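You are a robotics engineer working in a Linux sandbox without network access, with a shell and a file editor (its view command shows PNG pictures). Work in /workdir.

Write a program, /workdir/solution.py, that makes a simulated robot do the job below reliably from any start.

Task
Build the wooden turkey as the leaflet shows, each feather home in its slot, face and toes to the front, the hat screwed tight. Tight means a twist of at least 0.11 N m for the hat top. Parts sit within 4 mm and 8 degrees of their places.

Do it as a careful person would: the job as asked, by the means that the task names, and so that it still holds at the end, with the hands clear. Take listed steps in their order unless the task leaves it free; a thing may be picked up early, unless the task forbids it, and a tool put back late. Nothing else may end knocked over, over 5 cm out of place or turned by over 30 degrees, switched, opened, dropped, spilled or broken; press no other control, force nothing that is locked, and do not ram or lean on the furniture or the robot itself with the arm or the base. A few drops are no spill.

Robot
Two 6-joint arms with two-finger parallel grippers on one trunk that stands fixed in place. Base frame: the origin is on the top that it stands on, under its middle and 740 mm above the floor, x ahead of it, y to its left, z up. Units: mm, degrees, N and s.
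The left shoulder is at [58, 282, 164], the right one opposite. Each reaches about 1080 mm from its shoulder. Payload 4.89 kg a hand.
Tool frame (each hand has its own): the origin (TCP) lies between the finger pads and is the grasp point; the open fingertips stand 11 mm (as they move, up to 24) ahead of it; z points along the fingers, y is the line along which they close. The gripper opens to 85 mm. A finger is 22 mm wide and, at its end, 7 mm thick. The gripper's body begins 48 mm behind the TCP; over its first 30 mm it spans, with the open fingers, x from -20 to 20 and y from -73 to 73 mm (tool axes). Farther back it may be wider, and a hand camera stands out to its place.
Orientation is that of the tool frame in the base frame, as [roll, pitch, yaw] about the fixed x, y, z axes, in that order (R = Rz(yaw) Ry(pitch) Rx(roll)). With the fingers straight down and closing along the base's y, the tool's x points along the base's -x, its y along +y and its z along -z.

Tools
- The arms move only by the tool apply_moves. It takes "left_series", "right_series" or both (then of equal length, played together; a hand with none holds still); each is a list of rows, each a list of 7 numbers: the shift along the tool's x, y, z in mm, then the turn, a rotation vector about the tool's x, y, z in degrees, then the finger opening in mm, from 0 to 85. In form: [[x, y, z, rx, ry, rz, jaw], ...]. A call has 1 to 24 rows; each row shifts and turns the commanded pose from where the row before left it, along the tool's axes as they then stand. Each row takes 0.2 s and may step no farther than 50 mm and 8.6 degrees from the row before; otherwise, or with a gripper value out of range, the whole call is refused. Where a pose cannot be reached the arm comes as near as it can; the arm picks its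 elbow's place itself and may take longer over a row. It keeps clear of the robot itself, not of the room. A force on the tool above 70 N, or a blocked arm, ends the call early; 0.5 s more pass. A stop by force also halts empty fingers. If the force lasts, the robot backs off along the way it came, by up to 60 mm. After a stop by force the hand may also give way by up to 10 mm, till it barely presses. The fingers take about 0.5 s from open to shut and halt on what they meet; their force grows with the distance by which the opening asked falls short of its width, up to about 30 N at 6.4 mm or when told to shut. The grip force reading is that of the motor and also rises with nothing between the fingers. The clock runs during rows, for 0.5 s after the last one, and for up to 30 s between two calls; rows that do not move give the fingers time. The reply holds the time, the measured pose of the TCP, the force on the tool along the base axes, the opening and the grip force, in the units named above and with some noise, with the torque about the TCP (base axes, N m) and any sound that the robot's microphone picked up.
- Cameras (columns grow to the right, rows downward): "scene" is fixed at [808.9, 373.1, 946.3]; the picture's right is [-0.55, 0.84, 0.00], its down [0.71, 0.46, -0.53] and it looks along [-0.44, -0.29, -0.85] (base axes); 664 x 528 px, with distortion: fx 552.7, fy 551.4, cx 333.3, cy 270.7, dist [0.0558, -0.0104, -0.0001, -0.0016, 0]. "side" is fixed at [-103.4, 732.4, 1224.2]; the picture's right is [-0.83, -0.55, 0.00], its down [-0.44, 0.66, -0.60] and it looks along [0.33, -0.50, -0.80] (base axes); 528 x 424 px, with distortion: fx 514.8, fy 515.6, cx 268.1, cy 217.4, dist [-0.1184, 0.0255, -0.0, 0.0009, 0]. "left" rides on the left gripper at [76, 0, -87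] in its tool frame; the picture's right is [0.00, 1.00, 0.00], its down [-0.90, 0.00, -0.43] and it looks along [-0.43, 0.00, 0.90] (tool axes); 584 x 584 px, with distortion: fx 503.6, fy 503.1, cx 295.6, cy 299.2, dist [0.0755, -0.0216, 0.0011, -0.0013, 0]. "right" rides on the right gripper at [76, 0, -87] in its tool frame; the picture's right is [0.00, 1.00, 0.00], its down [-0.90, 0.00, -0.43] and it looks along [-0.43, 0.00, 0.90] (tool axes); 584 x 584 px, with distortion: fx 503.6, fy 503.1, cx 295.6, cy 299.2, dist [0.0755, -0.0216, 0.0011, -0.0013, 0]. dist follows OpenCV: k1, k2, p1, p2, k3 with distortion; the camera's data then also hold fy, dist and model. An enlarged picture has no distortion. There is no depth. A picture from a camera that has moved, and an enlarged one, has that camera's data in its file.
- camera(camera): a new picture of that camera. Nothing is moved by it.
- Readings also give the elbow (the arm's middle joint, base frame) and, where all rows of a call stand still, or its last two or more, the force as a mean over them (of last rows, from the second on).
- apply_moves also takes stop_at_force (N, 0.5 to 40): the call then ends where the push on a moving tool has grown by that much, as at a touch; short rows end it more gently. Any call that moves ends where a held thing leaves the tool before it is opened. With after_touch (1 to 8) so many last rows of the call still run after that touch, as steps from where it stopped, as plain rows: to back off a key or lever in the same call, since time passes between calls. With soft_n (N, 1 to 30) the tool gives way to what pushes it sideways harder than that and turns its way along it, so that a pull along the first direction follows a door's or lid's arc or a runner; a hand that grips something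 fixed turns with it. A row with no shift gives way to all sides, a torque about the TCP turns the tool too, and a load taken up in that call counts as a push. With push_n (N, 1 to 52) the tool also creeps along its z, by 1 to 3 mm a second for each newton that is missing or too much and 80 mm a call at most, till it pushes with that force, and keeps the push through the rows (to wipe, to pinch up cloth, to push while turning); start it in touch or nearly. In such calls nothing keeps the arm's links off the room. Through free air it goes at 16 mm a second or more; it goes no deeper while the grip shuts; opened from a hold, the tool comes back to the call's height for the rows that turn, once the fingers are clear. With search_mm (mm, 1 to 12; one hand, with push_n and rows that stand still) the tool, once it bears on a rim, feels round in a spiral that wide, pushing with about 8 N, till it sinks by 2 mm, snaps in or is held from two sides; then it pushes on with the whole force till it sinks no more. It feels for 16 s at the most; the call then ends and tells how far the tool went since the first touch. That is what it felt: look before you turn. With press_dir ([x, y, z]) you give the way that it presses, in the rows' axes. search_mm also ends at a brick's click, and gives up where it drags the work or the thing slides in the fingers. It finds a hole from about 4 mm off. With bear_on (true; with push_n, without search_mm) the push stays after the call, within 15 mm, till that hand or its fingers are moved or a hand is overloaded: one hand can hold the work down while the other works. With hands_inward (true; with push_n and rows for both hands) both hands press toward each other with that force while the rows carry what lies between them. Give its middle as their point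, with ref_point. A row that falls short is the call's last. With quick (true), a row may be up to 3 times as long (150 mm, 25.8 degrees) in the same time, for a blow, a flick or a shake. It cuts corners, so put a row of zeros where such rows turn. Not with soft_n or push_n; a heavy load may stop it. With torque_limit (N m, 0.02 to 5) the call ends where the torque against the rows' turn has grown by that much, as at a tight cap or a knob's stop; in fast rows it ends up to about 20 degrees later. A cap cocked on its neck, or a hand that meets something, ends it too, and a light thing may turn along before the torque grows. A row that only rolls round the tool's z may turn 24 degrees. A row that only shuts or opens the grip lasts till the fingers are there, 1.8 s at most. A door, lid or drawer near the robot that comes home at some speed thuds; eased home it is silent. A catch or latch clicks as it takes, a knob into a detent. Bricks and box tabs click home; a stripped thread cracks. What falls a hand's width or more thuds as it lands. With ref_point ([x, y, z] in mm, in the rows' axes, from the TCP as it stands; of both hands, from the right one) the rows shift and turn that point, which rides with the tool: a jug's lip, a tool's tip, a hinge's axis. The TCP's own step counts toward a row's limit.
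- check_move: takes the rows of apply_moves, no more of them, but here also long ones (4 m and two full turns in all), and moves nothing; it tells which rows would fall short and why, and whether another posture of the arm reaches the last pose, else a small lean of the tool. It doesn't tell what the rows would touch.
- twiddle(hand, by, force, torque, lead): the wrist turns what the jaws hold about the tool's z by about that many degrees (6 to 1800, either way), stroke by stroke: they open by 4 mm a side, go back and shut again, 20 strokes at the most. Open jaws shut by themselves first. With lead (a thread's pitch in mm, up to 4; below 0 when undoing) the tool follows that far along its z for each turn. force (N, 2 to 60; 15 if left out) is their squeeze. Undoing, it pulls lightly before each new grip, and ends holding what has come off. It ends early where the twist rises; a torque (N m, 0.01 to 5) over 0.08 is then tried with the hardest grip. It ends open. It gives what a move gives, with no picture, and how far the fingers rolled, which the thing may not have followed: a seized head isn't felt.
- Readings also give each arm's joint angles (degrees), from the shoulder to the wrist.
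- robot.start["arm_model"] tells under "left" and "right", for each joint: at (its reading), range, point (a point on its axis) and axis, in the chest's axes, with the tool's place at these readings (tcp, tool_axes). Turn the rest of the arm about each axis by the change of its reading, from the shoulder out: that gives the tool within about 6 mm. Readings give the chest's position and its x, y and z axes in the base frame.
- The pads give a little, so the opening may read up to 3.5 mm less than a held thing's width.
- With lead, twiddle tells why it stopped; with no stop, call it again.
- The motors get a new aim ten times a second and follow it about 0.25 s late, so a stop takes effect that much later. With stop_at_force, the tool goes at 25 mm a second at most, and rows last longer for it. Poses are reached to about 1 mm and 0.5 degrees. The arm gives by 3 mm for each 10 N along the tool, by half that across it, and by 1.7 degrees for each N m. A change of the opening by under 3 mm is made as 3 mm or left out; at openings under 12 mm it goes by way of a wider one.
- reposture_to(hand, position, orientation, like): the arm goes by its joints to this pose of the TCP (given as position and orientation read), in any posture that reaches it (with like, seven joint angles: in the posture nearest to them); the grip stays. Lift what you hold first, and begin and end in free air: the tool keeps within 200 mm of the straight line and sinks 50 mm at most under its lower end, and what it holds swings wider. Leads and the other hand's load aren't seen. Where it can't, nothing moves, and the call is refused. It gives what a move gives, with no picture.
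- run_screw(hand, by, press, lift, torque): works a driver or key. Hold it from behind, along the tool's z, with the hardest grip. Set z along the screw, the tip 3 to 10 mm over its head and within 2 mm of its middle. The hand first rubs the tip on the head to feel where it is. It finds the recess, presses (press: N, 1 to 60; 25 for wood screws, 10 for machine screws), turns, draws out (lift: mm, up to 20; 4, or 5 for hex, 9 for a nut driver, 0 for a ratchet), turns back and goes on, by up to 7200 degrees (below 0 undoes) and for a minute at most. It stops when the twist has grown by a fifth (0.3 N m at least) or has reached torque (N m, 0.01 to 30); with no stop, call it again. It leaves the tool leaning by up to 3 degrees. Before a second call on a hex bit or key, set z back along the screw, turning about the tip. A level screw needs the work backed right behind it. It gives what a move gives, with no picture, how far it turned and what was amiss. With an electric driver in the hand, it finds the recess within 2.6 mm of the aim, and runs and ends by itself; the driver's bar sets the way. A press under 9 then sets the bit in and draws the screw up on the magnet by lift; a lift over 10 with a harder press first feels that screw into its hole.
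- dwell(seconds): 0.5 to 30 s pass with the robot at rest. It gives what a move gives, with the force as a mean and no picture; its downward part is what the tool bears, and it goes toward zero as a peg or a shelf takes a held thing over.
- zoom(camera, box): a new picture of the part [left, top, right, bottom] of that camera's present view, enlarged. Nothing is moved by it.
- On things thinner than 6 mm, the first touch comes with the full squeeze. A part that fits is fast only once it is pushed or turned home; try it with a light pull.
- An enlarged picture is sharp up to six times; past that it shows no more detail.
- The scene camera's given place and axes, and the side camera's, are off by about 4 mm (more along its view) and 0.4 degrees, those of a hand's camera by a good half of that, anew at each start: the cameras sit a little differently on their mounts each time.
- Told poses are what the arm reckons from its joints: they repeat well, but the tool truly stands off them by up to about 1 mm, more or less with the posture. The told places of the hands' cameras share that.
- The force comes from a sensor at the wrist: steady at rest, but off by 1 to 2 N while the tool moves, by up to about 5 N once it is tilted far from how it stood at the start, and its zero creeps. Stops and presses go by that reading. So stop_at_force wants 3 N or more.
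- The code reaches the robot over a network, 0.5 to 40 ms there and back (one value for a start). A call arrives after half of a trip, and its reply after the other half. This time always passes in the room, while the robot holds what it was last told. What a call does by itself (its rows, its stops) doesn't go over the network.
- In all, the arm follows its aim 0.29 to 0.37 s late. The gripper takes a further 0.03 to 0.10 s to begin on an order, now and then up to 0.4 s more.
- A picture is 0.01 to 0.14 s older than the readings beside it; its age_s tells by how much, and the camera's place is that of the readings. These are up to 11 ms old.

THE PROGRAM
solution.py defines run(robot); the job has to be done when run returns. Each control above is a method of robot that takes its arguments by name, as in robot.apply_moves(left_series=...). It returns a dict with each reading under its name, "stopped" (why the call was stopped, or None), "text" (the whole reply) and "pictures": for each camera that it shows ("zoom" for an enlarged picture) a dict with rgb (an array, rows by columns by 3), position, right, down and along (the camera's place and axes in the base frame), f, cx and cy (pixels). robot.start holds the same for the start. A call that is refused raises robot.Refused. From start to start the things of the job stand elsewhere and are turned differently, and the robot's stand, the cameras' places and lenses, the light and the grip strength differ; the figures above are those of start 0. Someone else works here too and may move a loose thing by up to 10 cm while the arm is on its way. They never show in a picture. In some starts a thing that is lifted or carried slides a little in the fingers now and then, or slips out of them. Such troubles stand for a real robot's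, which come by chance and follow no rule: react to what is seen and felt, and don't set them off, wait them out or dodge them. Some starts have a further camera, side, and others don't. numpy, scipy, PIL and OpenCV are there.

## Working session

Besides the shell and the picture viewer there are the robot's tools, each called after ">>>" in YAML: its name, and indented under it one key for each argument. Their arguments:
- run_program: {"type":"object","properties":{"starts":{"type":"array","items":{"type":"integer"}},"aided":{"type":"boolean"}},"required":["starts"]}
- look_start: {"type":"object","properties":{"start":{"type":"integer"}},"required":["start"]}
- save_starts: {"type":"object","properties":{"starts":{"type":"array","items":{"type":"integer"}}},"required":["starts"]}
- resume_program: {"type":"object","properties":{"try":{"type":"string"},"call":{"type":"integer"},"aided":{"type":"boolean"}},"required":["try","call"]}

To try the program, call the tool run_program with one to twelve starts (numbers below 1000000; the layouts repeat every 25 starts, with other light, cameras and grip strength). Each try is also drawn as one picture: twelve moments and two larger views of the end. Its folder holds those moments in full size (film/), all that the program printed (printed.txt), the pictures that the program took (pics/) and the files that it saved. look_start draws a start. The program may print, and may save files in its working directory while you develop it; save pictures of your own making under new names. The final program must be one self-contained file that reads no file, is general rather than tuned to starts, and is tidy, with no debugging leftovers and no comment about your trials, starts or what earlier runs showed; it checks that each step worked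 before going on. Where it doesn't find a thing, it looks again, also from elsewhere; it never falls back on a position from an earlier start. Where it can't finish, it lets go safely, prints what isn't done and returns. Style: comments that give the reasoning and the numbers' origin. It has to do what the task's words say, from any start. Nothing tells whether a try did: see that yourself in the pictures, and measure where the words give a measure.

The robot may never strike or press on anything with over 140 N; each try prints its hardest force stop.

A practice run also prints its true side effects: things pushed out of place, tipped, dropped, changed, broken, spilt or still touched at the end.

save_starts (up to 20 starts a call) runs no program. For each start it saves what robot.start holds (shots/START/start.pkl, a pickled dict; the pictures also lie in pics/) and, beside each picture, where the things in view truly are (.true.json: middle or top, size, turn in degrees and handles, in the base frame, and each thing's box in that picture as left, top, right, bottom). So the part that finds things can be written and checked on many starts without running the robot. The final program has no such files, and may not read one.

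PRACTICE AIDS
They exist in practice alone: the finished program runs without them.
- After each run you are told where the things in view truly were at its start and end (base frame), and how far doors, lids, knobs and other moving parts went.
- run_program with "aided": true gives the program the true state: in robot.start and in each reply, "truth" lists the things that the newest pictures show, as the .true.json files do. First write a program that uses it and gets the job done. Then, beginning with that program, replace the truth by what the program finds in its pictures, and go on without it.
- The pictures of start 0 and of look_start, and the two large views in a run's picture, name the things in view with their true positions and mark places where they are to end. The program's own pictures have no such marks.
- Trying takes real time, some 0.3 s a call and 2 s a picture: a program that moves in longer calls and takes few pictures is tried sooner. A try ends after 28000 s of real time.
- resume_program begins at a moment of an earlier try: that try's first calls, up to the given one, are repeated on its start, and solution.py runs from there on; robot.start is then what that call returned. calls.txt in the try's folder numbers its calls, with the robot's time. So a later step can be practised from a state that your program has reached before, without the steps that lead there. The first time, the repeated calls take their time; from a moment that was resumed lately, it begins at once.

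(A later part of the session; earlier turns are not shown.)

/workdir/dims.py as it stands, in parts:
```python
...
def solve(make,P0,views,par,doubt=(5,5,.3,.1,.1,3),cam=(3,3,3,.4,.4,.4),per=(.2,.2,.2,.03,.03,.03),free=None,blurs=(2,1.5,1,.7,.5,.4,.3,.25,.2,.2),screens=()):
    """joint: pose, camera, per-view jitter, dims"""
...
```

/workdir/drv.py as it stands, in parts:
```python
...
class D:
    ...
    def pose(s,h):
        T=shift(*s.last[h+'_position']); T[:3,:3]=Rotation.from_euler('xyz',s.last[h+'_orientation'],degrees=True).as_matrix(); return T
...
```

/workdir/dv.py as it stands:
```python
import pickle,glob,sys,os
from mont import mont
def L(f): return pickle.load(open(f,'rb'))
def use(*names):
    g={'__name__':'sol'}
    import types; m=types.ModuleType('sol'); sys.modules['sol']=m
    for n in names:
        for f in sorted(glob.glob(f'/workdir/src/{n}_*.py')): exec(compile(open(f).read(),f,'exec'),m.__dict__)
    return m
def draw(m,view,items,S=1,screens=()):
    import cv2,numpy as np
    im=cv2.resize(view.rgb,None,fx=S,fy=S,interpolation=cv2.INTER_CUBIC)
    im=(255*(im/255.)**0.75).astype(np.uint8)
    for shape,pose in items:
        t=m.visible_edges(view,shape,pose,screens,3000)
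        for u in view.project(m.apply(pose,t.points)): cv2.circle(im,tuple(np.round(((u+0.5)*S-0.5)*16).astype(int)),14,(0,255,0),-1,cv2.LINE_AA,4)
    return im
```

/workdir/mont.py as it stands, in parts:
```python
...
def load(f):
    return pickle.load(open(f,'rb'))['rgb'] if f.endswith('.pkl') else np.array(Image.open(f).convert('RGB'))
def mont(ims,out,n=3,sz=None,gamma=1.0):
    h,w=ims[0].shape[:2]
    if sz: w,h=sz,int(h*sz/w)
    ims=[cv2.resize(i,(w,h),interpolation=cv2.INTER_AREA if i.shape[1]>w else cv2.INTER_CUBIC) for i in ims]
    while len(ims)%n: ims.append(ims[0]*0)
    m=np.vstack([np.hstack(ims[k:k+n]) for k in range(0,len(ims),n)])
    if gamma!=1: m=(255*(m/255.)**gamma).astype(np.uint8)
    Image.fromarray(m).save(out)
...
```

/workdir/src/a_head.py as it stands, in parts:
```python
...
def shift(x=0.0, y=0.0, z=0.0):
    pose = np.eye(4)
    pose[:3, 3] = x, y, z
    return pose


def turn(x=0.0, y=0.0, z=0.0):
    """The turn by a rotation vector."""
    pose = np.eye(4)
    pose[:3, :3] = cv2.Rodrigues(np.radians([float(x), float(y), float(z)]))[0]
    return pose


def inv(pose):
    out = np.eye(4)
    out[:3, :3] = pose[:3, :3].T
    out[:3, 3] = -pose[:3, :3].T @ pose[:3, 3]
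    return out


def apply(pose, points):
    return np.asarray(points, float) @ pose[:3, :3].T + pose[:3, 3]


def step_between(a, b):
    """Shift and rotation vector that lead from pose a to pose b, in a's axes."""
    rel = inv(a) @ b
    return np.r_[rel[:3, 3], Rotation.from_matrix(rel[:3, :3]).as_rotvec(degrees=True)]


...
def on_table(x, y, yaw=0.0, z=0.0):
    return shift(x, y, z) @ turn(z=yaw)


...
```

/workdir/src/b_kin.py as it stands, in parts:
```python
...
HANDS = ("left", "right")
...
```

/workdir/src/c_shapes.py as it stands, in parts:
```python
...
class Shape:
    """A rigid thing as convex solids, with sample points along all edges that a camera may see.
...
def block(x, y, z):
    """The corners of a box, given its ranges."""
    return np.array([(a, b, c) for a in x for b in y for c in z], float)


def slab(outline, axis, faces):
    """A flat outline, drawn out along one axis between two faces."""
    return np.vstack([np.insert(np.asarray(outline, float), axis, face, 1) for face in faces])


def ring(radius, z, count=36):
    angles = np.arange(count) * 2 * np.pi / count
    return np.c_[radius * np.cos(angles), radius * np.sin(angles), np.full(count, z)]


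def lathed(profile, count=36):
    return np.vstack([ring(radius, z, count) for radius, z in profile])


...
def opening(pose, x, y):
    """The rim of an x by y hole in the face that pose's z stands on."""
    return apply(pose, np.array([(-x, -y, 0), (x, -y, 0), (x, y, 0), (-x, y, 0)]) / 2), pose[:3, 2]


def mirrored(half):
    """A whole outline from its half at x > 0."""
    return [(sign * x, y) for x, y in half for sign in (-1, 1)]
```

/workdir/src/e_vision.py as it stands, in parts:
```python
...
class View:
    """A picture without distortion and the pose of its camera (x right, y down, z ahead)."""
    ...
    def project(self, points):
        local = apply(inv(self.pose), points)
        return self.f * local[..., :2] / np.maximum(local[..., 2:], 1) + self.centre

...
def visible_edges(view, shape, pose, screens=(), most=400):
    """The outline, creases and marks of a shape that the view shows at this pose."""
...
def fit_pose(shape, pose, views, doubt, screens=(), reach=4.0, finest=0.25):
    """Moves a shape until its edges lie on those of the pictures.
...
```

View /workdir/v/a.png

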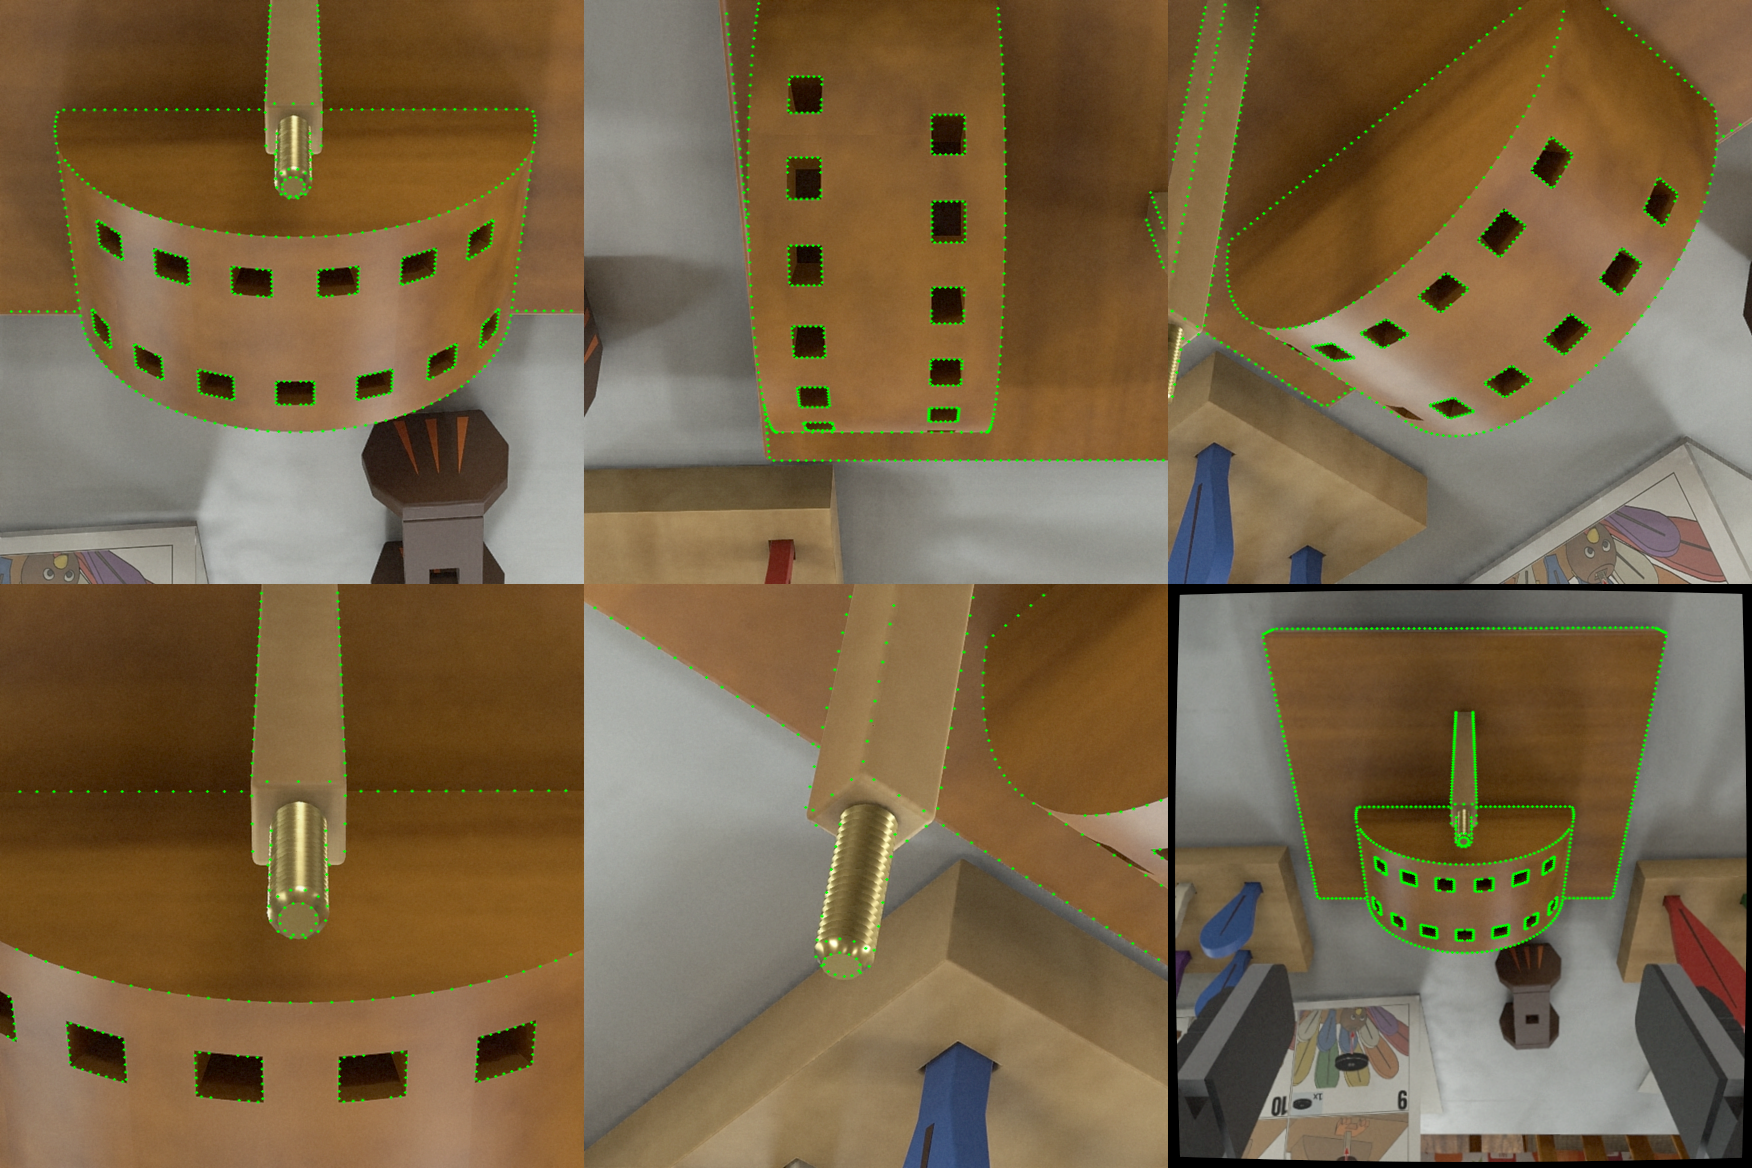

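```bash
cd /workdir && cat > t4.py <<'E'
from dims import *
def stand(h=20,R=70,zc=20,y0=12,y1=78,yb=62.5,yf=27,yp=-43,zp=142,zs=163,sx=10.6,sy=8.6,da=18,pw=5,sr=3,bx=110,by=90,bv=1.5):
    arc=[(R*math.sin(a),zc+R*math.cos(a)) for a in np.radians(np.linspace(-90,90,37))]
    slots=[shift(0,y,zc)@turn(y=a*da/18)@shift(z=R-0.2) for y,A in((yb,range(-54,55,18)),(yf,range(-45,46,18))) for a in A]
    return Shape([np.vstack([block((-bx,bx),(-by,by),(bv,h-bv)),block((bv-bx,bx-bv),(bv-by,by-bv),(0,h))]),slab(arc,1,(y0,y1)),block((-pw,pw),(yp-pw,yp+pw),(h,zp)),lathed([(sr,zp),(sr,zs-1),(sr-1,zs)],12)+[0,yp,0]],[opening(s,sx,sy) for s in slots],3.)
names=[n for n in sorted(glob.glob('runs/005_start3/*.pkl')) if n[-9:-4] not in('post3','post5','post4')]
views=[View(L(f)) for f in names]
p0=dict(h=20,R=70,zc=20,y0=13,y1=77,yb=63,yf=27,yp=-43,zp=142,zs=162.6,sx=10.3,sy=8.3,bx=110,by=90)
par,P,C,J=solve(stand,on_table(190,20,-90),views,p0,blurs=(2,1.5,1,.7,.7,.5,.5,.4,.3,.25,.2,.2))
pickle.dump(C,open('v/C3.pkl','wb'))
# pads
def pads(w=85.1,tip=11,ln=37.5,t=7.3,hw=11,r=3,x0=0):
    out=[(s*(hw-r+r*math.cos(a))+x0,tip-r+r*math.sin(a)) for s in(1,-1) for a in np.radians([0,30,60,90])]+[(-hw+x0,tip-ln),(hw+x0,tip-ln)]
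    return Shape([slab(out,1,(s*w/2,s*(w/2+t))) for s in(1,-1)],pitch=1.)
def tool(p,h):
    T=shift(*p['tcp'][h][0]); T[:3,:3]=Rotation.from_euler('xyz',p['tcp'][h][1],degrees=True).as_matrix(); return T
ims=[]
for f in ['runs/005_start3/st1.pkl','runs/006_start3/long_hover.pkl','runs/006_start3/long_held.pkl']:
    p=L(f); v=View(p); v.pose=v.pose@C; T=tool(p,'left'); w=p['reading']['left_grip_width']; print(w,step_between(T,v.pose@inv(C)))
    S=pads(w,11+math.sqrt(57.5**2-(w/2-5.5)**2)-44)
    ims.append(draw(m,v,[(S,T)],2)[500:])
mont(ims,'v/a.png',1)
E
python3 t4.py
```

```text
{'h': 18.43, 'R': 70.46, 'zc': 18.74, 'y0': 13.03, 'y1': 77.47, 'yb': 63.39, 'yf': 27.19, 'yp': -43.31, 'zp': 141.67, 'zs': 162.06, 'sx': 10.39, 'sy': 8.36, 'bx': 110.13, 'by': 90.03}
pose [ 0.21  0.29  0.67  0.1   0.   -0.  ] cam [ 0.22  1.6  -4.27  0.16  0.04  0.06] match [0.87 0.91 0.87 0.88 0.79 0.86 0.84 0.83 0.93 0.82 0.71 0.89 0.89 0.79 0.79 0.75 0.73 0.8  0.74 0.72]Traceback (most recent call last):
  File "/workdir/t4.py", line 19, in <module>
    p=L(f); v=View(p); v.pose=v.pose@C; T=tool(p,'left'); w=p['reading']['left_grip_width']; print(w,step_between(T,v.pose@inv(C)))
                                                            ~~~~~~~~~~~~^^^^^^^^^^^^^^^^^^^
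KeyError: 'left_grip_width'
```

View /workdir/v/a.png

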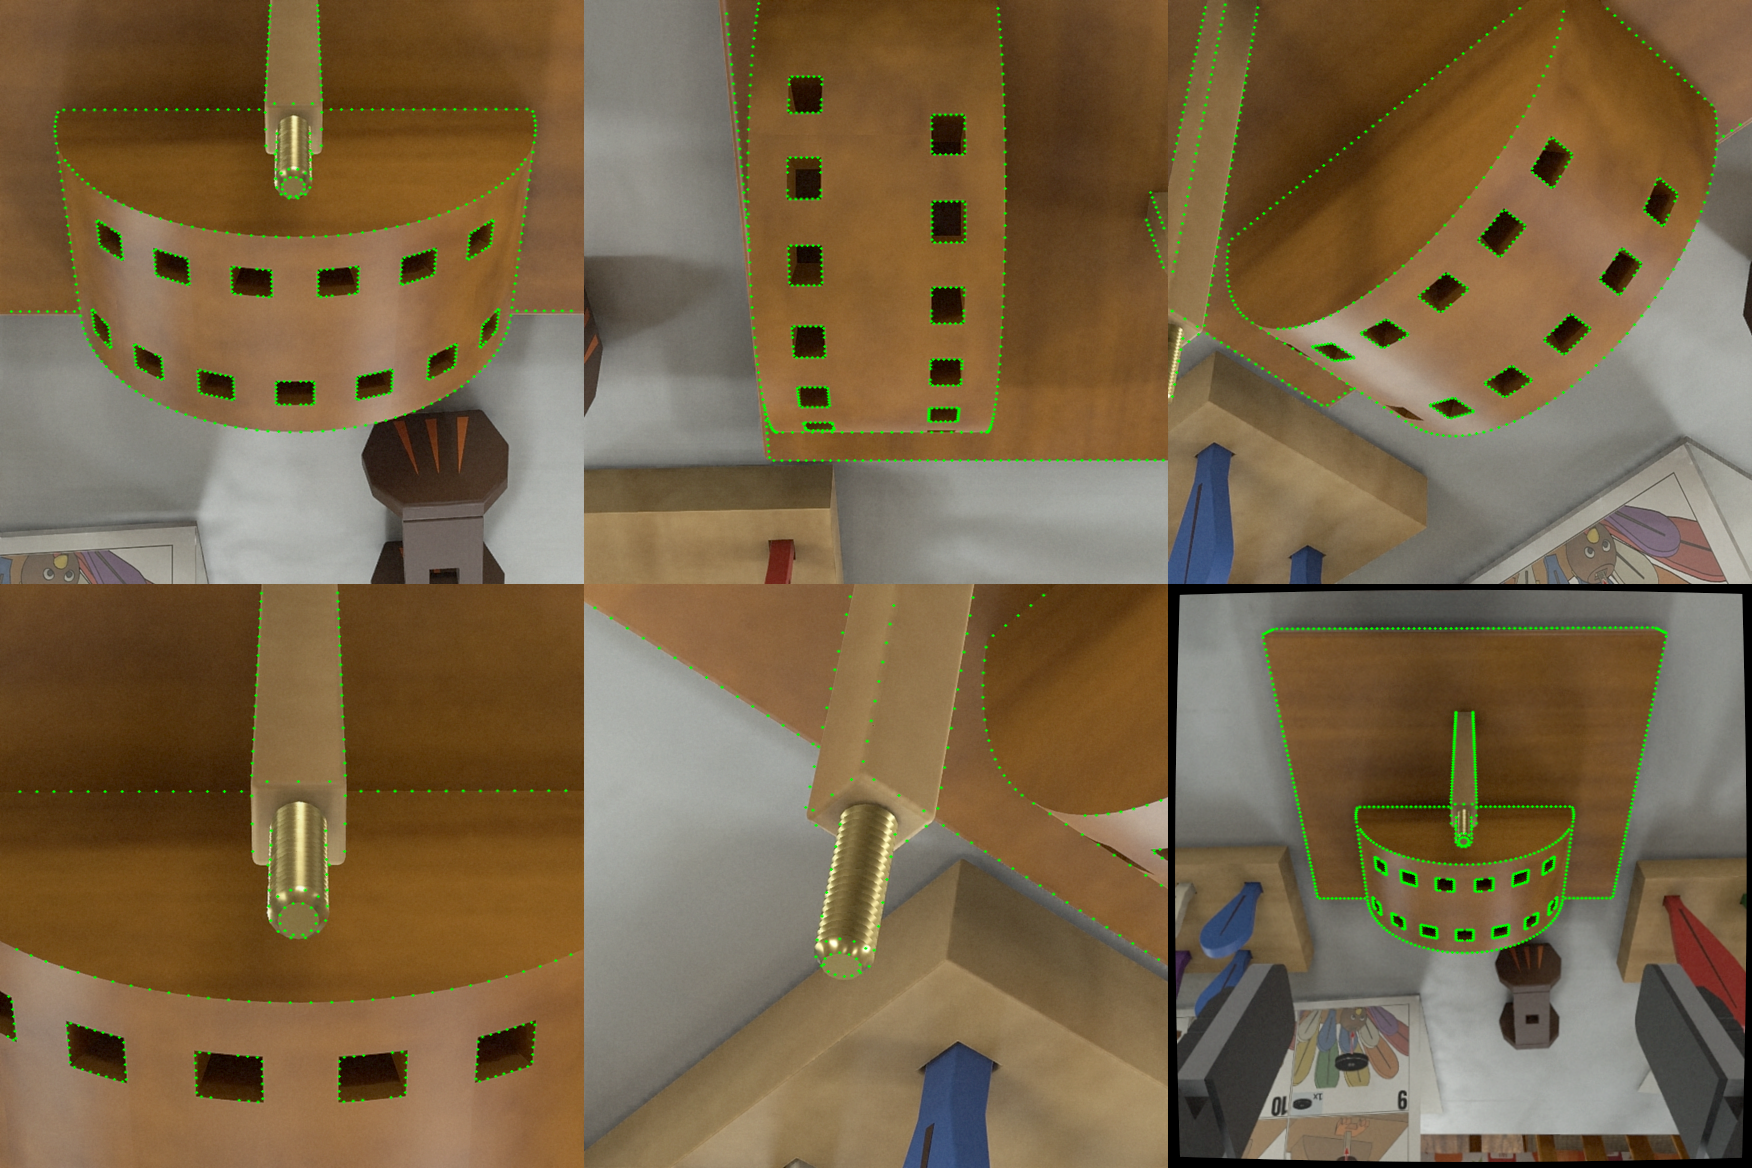

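```bash
cd /workdir && sed -i "s/p0=dict(.*/p0=dict(h=20,R=70,zc=20,y0=13,y1=77,yb=63,yf=27,yp=-43,zp=142,zs=162.8,sx=10.3,sy=8.3,bx=110,by=90)/; s/views,p0,blurs/views,p0,free=['h','zp','sx','sy','yp','zc'],blurs/; s/w=p\['reading'\]\['left_grip_width'\]/w=85.1 if 'st1' in f else 30 if 'hover' in f else 8.0/" t4.py && python3 t4.py; grep -n "jaw\|grip(" runs/006_start3/solution.py | tail -8
```

```text
{'h': 16.32, 'R': 70.0, 'zc': 17.72, 'y0': 13.0, 'y1': 77.0, 'yb': 63.0, 'yf': 27.0, 'yp': -43.17, 'zp': 139.98, 'zs': 162.8, 'sx': 10.33, 'sy': 8.31, 'bx': 110.0, 'by': 90.0}
pose [ 0.16  0.37  1.45 -0.    0.01  0.05] cam [ 0.07  1.77 -1.93  0.25  0.07  0.02] match [0.84 0.88 0.85 0.85 0.76 0.85 0.81 0.76 0.87 0.77 0.51 0.89 0.89 0.78 0.78 0.72 0.71 0.76 0.73 0.71]
85.1 [ 77.49  -0.67 -86.01 -20.03 -20.12  88.26]
30 [ 77.85  -0.51 -85.87 -20.1  -19.94  88.35]
8.0 [ 77.65  -0.91 -85.86 -20.03 -20.11  88.33]
20:            rows.append([float(v) for v in list(Rc.T@(p-p0)/n)+list(np.degrees(rv)/n)+[s.jaw[h]]])
23:    def go(s, h, p, R, jaw=None, step=45, astep=8, **kw):
24:        rows=s.rows(h,np.array(p,float),R,jaw,step,astep)
76:def jgo(b,h,p,R,jaw=None):
78:    if jaw is not None: b.jaw[h]=jaw
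85:            rows.append([float(v) for v in list(Ra.T@(Pb[-1]-Pa[-1]))+list(np.degrees(Rot.from_matrix(Ra.T@Rb).as_rotvec()))+[b.jaw[h]]])
115:        jgo(b,hand,pos+[top+80],R,jaw=30)
119:        b.jaw[hand]=0
```

View /workdir/v/a.png

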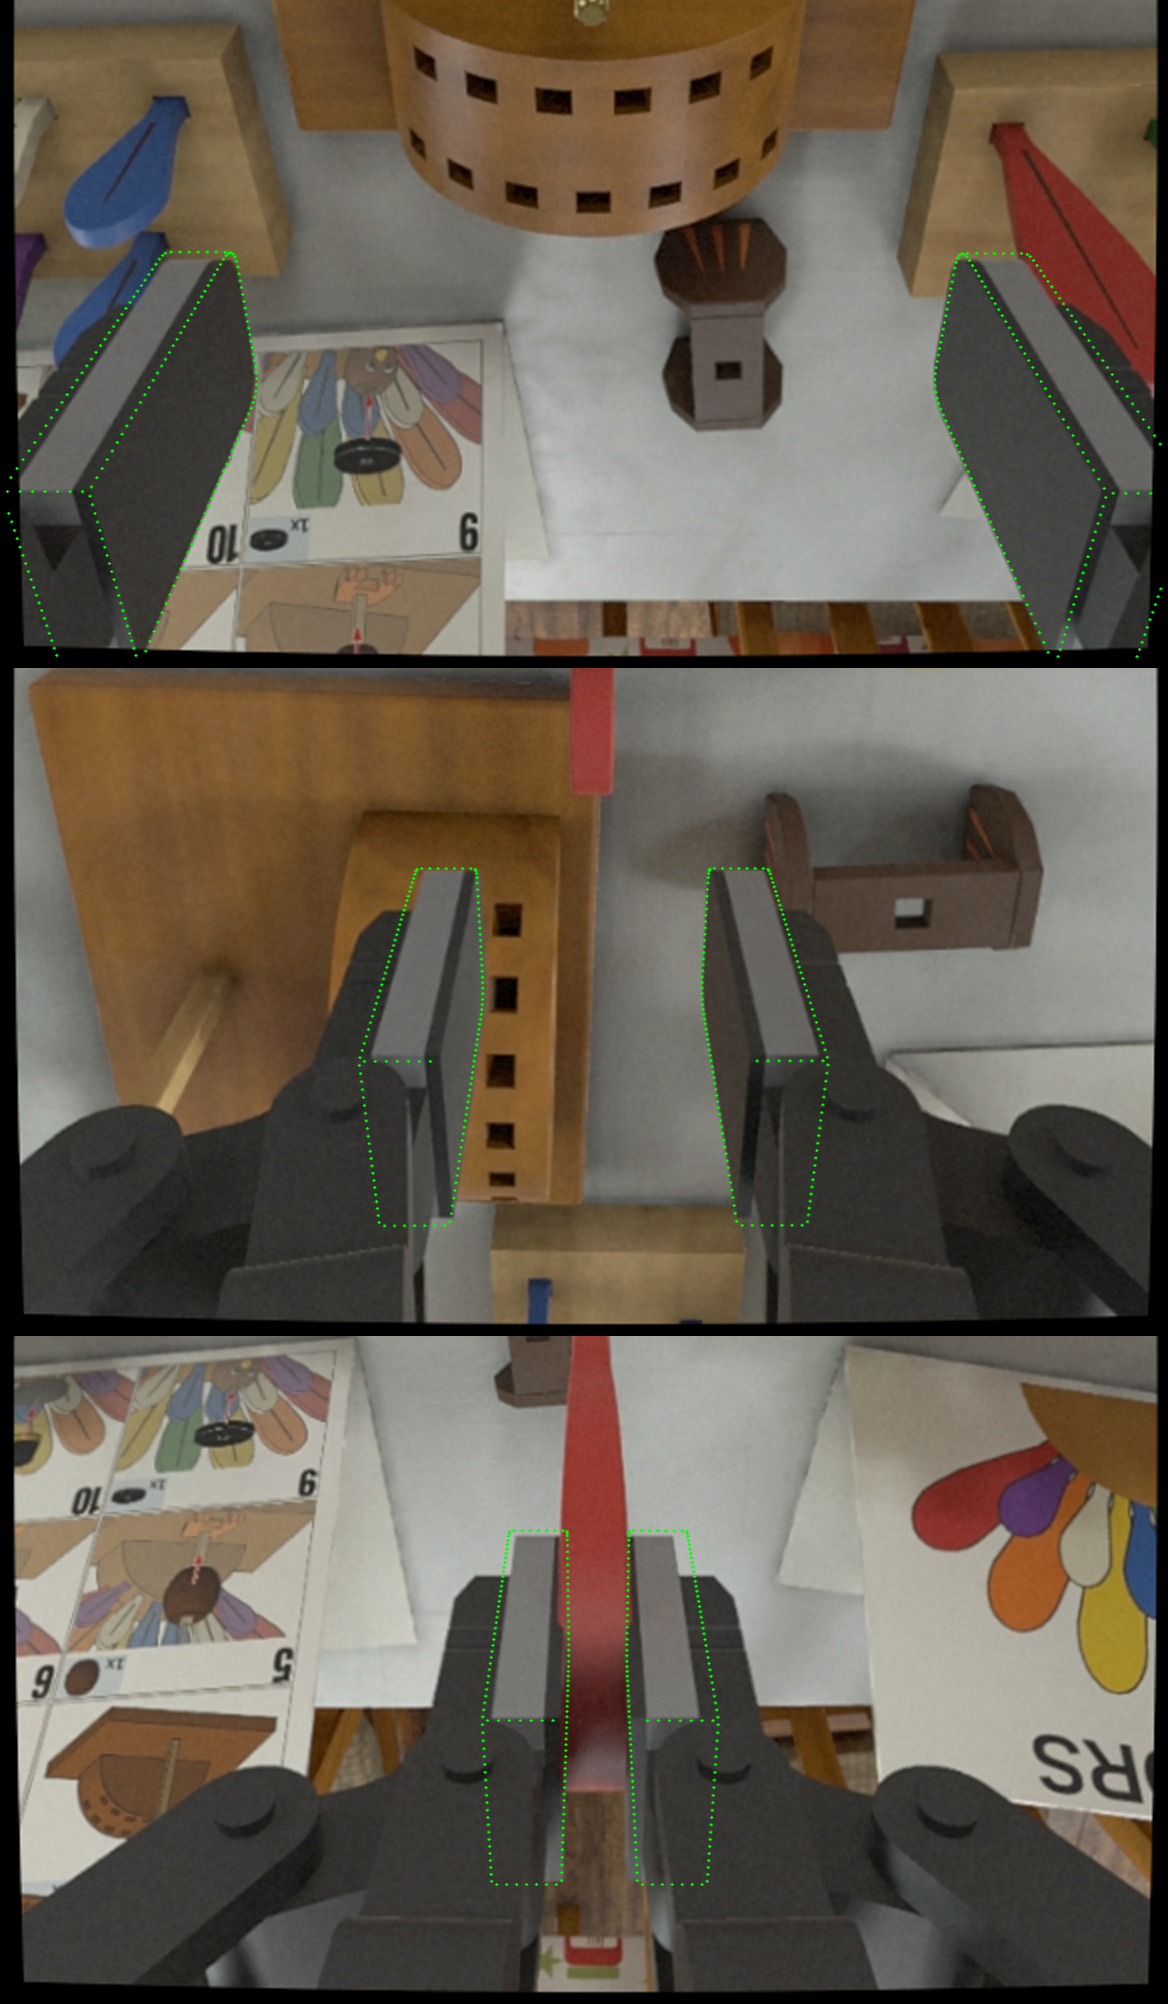

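```bash
cd /workdir && cat > t5.py <<'E'
from dims import *
def pads(w=85.1,tip=11,ln=37.5,t=6.3,hw=11,r=3,x0=0,s0=1.3):
    out=[(s*(hw-r+r*math.cos(a))+x0,tip-r+r*math.sin(a)) for s in(1,-1) for a in np.radians([0,30,60,90])]+[(-hw+x0,tip-ln),(hw+x0,tip-ln)]
    return Shape([slab(out,1,(s*w/2,s*(w/2+t))) for s in(1,-1)],pitch=1.)
for s in range(13):
    q=L(f'shots/{s}/start.pkl'); o=[]
    for h in HANDS:
        T=shift(*q[h+'_position']); T[:3,:3]=Rotation.from_euler('xyz',q[h+'_orientation'],degrees=True).as_matrix()
        v=View(q['pictures'][h]); N=shift(76,0,-87)@turn(y=-25.5)@turn(z=90)
        o.append(step_between(T@N,v.pose))
        f=fit_pose(pads(),T,[v],[2,2,2,.3,.3,.3],reach=3)
        o.append(step_between(f.pose@N,v.pose))
    print(s,*o)
E
python3 t5.py
```

```text
0 [-0.96 -1.79  0.26 -0.03  0.03 -0.08] [-1.02  0.54  2.15 -0.14 -0.02  0.  ] [ 0.9   0.91 -1.45  0.05  0.02 -0.13] [ 1.65  0.76 -3.17  0.14  0.11 -0.27]
1 [-0.7  -1.7   0.08 -0.05  0.03 -0.02] [-1.54  0.97 -1.06 -0.06  0.47  0.33] [ 1.    0.87 -1.36  0.01  0.03  0.  ] [ 0.69  1.79 -0.59 -0.09 -0.05 -0.07]
2 [-0.59 -2.1   0.22 -0.01 -0.04  0.05] [ 0.64  0.24 -2.77  0.17 -0.2   0.04] [ 0.6   0.96 -1.09 -0.02  0.    0.07] [ 0.75  2.73 -2.54 -0.03  0.13  0.48]
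3 [-0.7  -1.47  0.3  -0.07 -0.05 -0.06] [-0.47 -0.2  -1.93 -0.07  0.09 -0.01] [ 0.9   0.88 -0.91 -0.09 -0.01 -0.07] [ 0.39  2.28  1.63 -0.33 -0.14 -0.04]
4 [-0.84 -1.92  0.08  0.01 -0.03 -0.09] [ 1.18 -2.31  1.29  0.14  0.06  0.08] [ 0.9   0.47 -1.22  0.03  0.01 -0.04] [ 1.42  0.71 -2.89 -0.02 -0.47  0.07]
5 [-0.45 -1.7   0.08 -0.1  -0.   -0.12] [-0.91  0.78 -1.67 -0.07  0.4   0.09] [ 1.03  0.8  -1.58 -0.11 -0.02 -0.09] [-0.26  1.45 -1.31 -0.26  0.15  0.25]
6 [-0.71 -1.74  0.16  0.02  0.02  0.04] [ 0.05 -0.16 -0.84 -0.07  0.11 -0.06] [ 1.    0.92 -1.22  0.03  0.04  0.07] [ 1.57  1.89 -0.54 -0.06  0.1  -0.15]
7 [-0.8  -1.74  0.17  0.06  0.03  0.02] [-1.82 -1.75 -3.22  0.23  0.49  0.35] [ 1.1   0.92 -1.22  0.02  0.03  0.03] [ 1.66  2.68  0.45 -0.03  0.06 -0.09]
8 [-0.9  -1.79  0.03 -0.04 -0.04  0.03] [-1.09 -1.91 -2.94  0.    0.05  0.18] [ 0.95  0.92 -1.23 -0.04  0.02  0.01] [ 0.79  0.6   0.06 -0.03  0.16  0.48]
9 [-0.9  -1.81  0.2   0.08 -0.02 -0.01] [ 0.91  1.91 -1.6   0.18 -0.37 -0.02] [ 1.2   0.98 -1.23  0.1  -0.01  0.06] [-0.56  1.47 -1.18 -0.01  0.   -0.04]
10 [-0.7  -1.8   0.28  0.08 -0.04 -0.02] [-1.48 -3.1  -1.06 -0.03  0.18  0.26] [ 1.3   0.78 -1.18  0.02 -0.03 -0.14] [ 0.12 -0.4  -3.11 -0.13  0.13  0.2 ]
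11 [-1.   -1.74  0.17  0.04  0.08  0.05] [-1.21 -2.93 -0.1  -0.11  0.09 -0.26] [ 1.2   1.08 -1.81  0.06  0.02  0.03] [-0.23  0.45 -1.46  0.17  0.07 -0.05]
12 [-0.9  -1.92  0.08 -0.02 -0.04  0.04] [-0.22 -1.85 -1.47  0.16  0.21  0.84] [ 0.9   0.6  -1.49 -0.02 -0.03  0.01] [ 0.5   0.42 -3.53  0.04  0.09 -0.09]
```

```bash
cd /workdir && cat > t6.py <<'E'
from dims import *
import json
C=L('v/C3.pkl')
def truth(s):
    T={}
    for f in glob.glob(f'shots/{s}/pics/*.true.json'):
        for t in json.load(open(f))['things']: T[(t['name'],tuple(t['centre']))]=t
    return list(T.values())
def feather(Ln,W,q=31,d=(0,3,10,20,30,47,62,87),w=(4,17,28,35.5,36.7,34.3,29,18.5)):
    blade=[(wi/2*W/36.7 if i<7 else 5+(wi/2-5)*(W/2-5)/13.35,Ln-di*(Ln-q)/104) for i,(di,wi) in enumerate(zip(d,w))]+[(5,q)]
    return [slab(mirrored(blade),1,(-4,4)),slab(mirrored([(3.5,0),(5,1.5),(5,q)]),1,(-4,4))]
def rack(pl,Ln,W):
    def mk(x0,x1,y0,y1,h,q=31,W=W):
        fs=[s+[x,y,7] for x,y in pl for s in feather(Ln,W,q)]
        return Shape([block((x0,x1),(y0,y1),(0,h))]+fs,pitch=4.)
    return mk
if __name__=='__main__':
  tr=truth(3); ims=[]
  files=sorted(glob.glob('runs/005_start3/st*.pkl')+glob.glob('runs/009_start3/left*.pkl')+glob.glob('runs/009_start3/right*.pkl'))
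  for Ln,W,pl,p0 in[(135,36.7,[(x,-32) for x in(-84,-28,28,84)]+[(x,32) for x in(-56,0,56)],dict(x0=-110,x1=110,y0=-55,y1=55,h=25,q=31,W=36.7)),(88,29,[(x,-32) for x in(-60,-12,36)]+[(x,32) for x in(-36,12,60)],dict(x0=-82,x1=82,y0=-55,y1=55,h=25,q=28,W=29))]:
    fs=[t for t in tr if 'feather' in t['name'] and t['size'][2]==Ln]; c=np.mean([t['centre'] for t in fs],0); yaw=fs[0]['yaw']
    P=on_table(c[0],c[1],yaw)
    if Ln==135: P=P@shift(y=32/7)
    print([(t['name'][:3],np.round(apply(inv(P),t['centre'])[:2]).tolist()) for t in fs])
    views=[View(L(f)) for f in files]
    for v,f in zip(views,files):
        if 'right' not in f: v.pose=v.pose@C
    mk=rack(pl,Ln,W); S=mk(**p0)
    views=[v for v in views if len(visible_edges(v,S,P).points)>150]
    par,P,_,_=solve(mk,P,views,p0,cam=(.3,.3,.3,.05,.05,.05),per=(1,1,1,.1,.1,.1),blurs=(4,3,3,2,2,1.5,1,1,.7,.5))
    S=mk(**par); views.sort(key=lambda v:-len(visible_edges(v,S,P,(),5000).points)/np.linalg.norm(v.pose[:3,3]-P[:3,3]))
    for v in views[:3]:
        im=draw(m,v,[(S,P)],2); u=np.clip((v.project(P[:3,3]+[0,0,40])*2).astype(int),290,878); ims.append(im[u[1]-290:u[1]+290,u[0]-290:u[0]+290])
  mont(ims,'v/a.png',3)
E
python3 t6.py
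```

```text
[('red', [84.0, -33.0]), ('ora', [-84.0, -31.0]), ('yel', [0.0, 32.0]), ('gre', [28.0, -32.0]), ('yel', [56.0, 31.0]), ('ora', [-28.0, -32.0]), ('red', [-56.0, 33.0])]
{'x0': -105.94, 'x1': 105.83, 'y0': -52.06, 'y1': 51.72, 'h': 24.33, 'q': 30.91, 'W': 35.81}
pose [-0.33  0.76 -0.28  0.2   0.07 -0.52] cam [ 0.15 -0.16 -0.28 -0.04 -0.01  0.02] match [0.55 0.54 0.77 0.72 0.68 0.75 0.73 0.79 0.7  0.6 ]
[('pur', [12.0, 32.0]), ('cre', [-12.0, -32.0]), ('blu', [-36.0, 32.0]), ('blu', [-60.0, -32.0]), ('cre', [60.0, 32.0]), ('pur', [36.0, -32.0])]
{'x0': -81.94, 'x1': 82.16, 'y0': -51.81, 'y1': 52.12, 'h': 25.91, 'q': 31.54, 'W': 27.71}
pose [ 1.38  0.1  -0.16  0.02 -0.17 -0.17] cam [-0.04  0.16 -0.22 -0.08 -0.06 -0.02] match [0.46 0.52 0.69 0.72 0.64 0.64 0.8  0.79 0.81 0.64]
```

View /workdir/v/a.png

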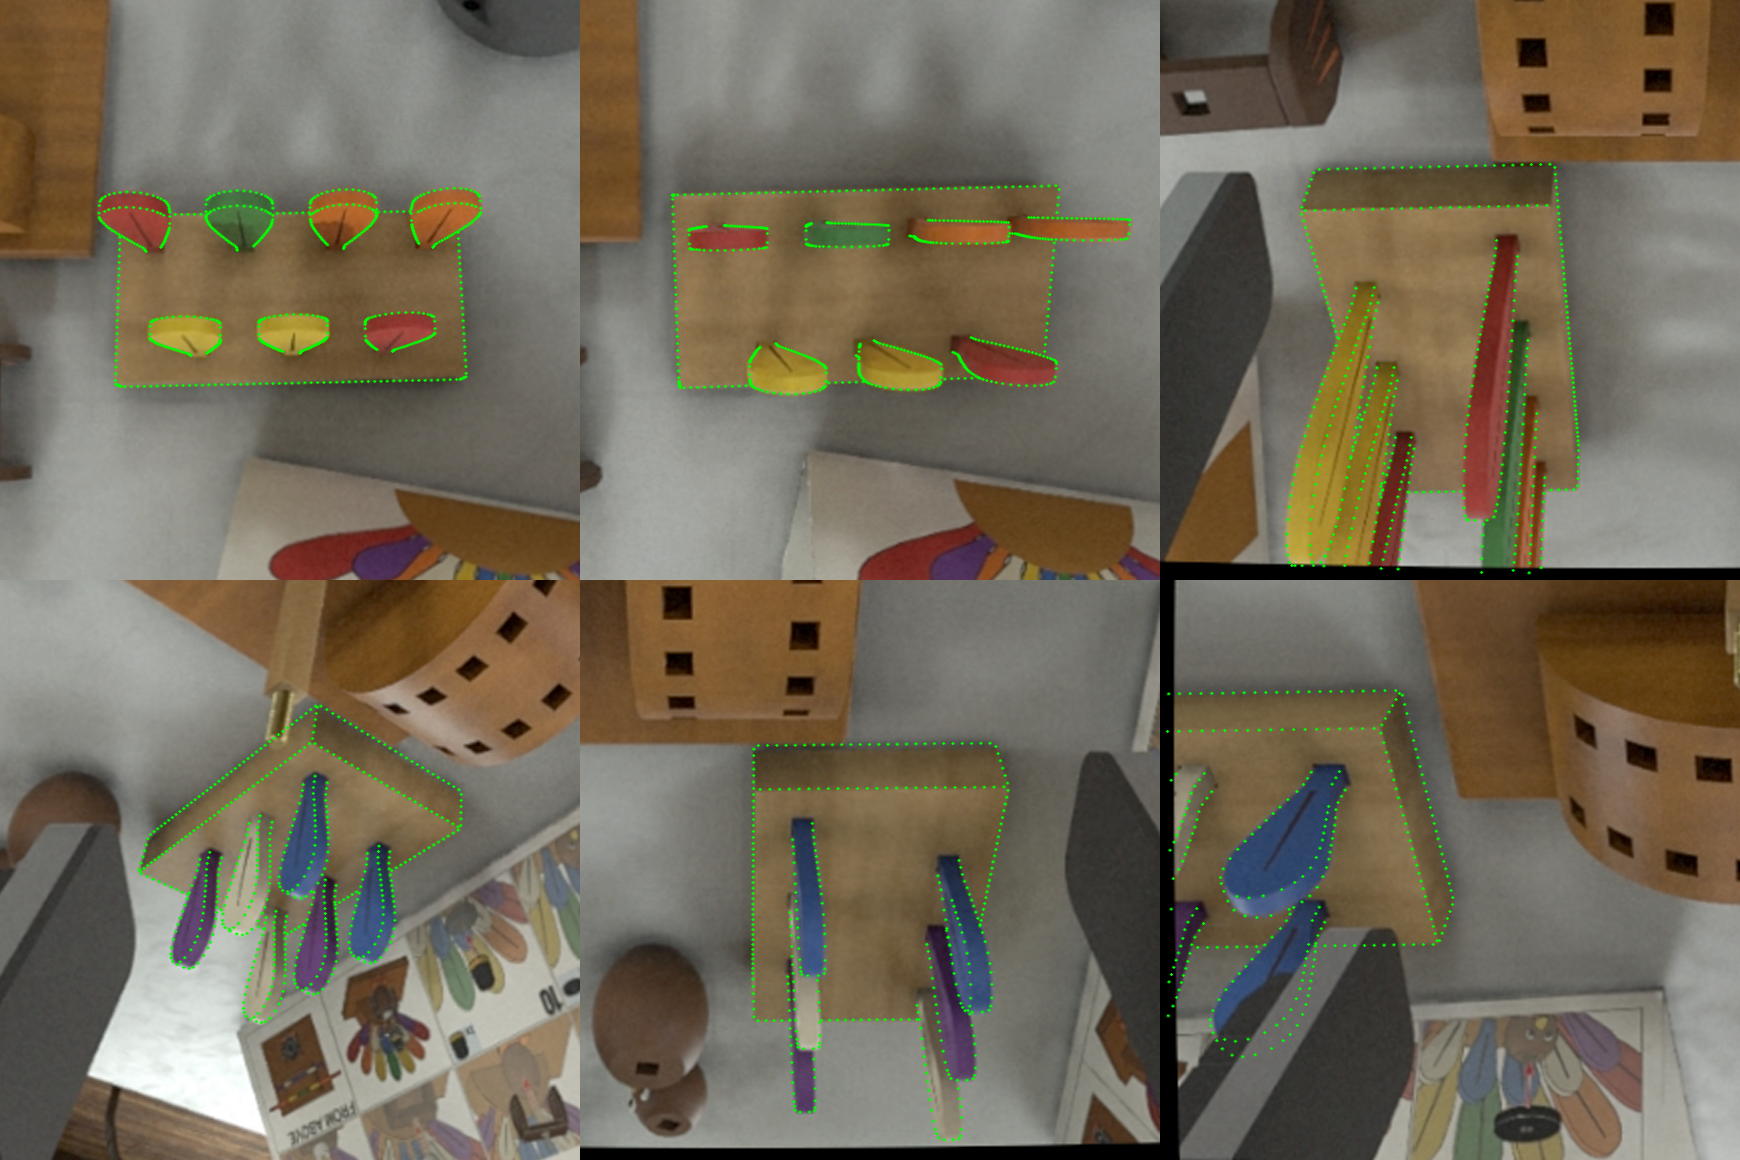

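```bash
cd /workdir && cat > t7.py <<'E'
from dims import *
ims=[]
def go(s,extra,xy,mk,p0,yaw=0):
    files=extra+sorted(glob.glob(f'runs/009_start{s}/left*.pkl')+glob.glob(f'runs/009_start{s}/right*.pkl'))
    views=[View(L(f)) for f in files]; P=on_table(*xy,yaw); S=mk(**p0)
    views=[v for v in views if len(visible_edges(v,S,P).points)>20]
    par,P,_,_=solve(mk,P,views,p0,cam=(.3,.3,.3,.05,.05,.05),per=(2,2,1,.1,.1,.1),blurs=(4,3,3,2,2,1.5,1,1,.7,.5,.4))
    S=mk(**par); n=0
    for v in views:
        if n==4: break
        k=int(v.f*40/np.linalg.norm(v.pose[:3,3]-P[:3,3])); z=200/k
        u=v.project(P[:3,3]+[0,0,8])
        if min(u)<k or max(u)>584-k: continue
        im=draw(m,v,[(S,P)],z); u=(u*z).astype(int); ims.append(cv2.resize(im[max(u[1]-200,0):u[1]+200,max(u[0]-200,0):u[0]+200],(400,400))); n+=1
    while n<4: ims.append(ims[0]*0); n+=1
go(4,['runs/010_start4/collar_top.pkl','runs/010_start4/collar_hover.pkl'],(415,181),lambda r,h,b,a:Shape([lathed([(r-b,0),(r,b),(r,h-b),(r-b,h)])],[opening(shift(z=h),a,a)]),dict(r=16,h=12,b=1.3,a=10.8),-17)
go(10,['runs/010_start10/brim_top.pkl'],(153,180),lambda r,h,a:Shape([lathed([(r,0),(r,h)])],[(ring(a,h,16),Z)]),dict(r=26,h=5,a=3.4))
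go(10,['runs/010_start10/hat_top.pkl'],(123,-165),lambda r,h,r1:Shape([lathed([(r,0),(r1,h)])]),dict(r=16,h=28,r1=13))
mont(ims,'v/a.png',4)
E
python3 t7.py
```

```text
{'r': 16.17, 'h': 8.57, 'b': 0.47, 'a': 10.08}
pose [-1.11  1.21  0.09 -0.    0.    0.08] cam [ 0.02 -0.03  0.08  0.    0.01 -0.  ] match [0.69 0.48 0.8  0.88 0.81 0.29]
{'r': 25.68, 'h': 7.45, 'a': 2.59}
pose [-2.1  -2.54  0.1   0.    0.   -0.45] cam [ 0.07  0.05  0.1  -0.03  0.02  0.01] match [0.7  0.33 0.91 0.86 0.94]
{'r': 15.03, 'h': 17.98, 'r1': 13.71}
pose [-1.07 -0.3  -0.01 -0.   -0.01 -0.1 ] cam [-0.    0.01 -0.01 -0.   -0.   -0.  ] match [0.64 0.92 0.91]
```

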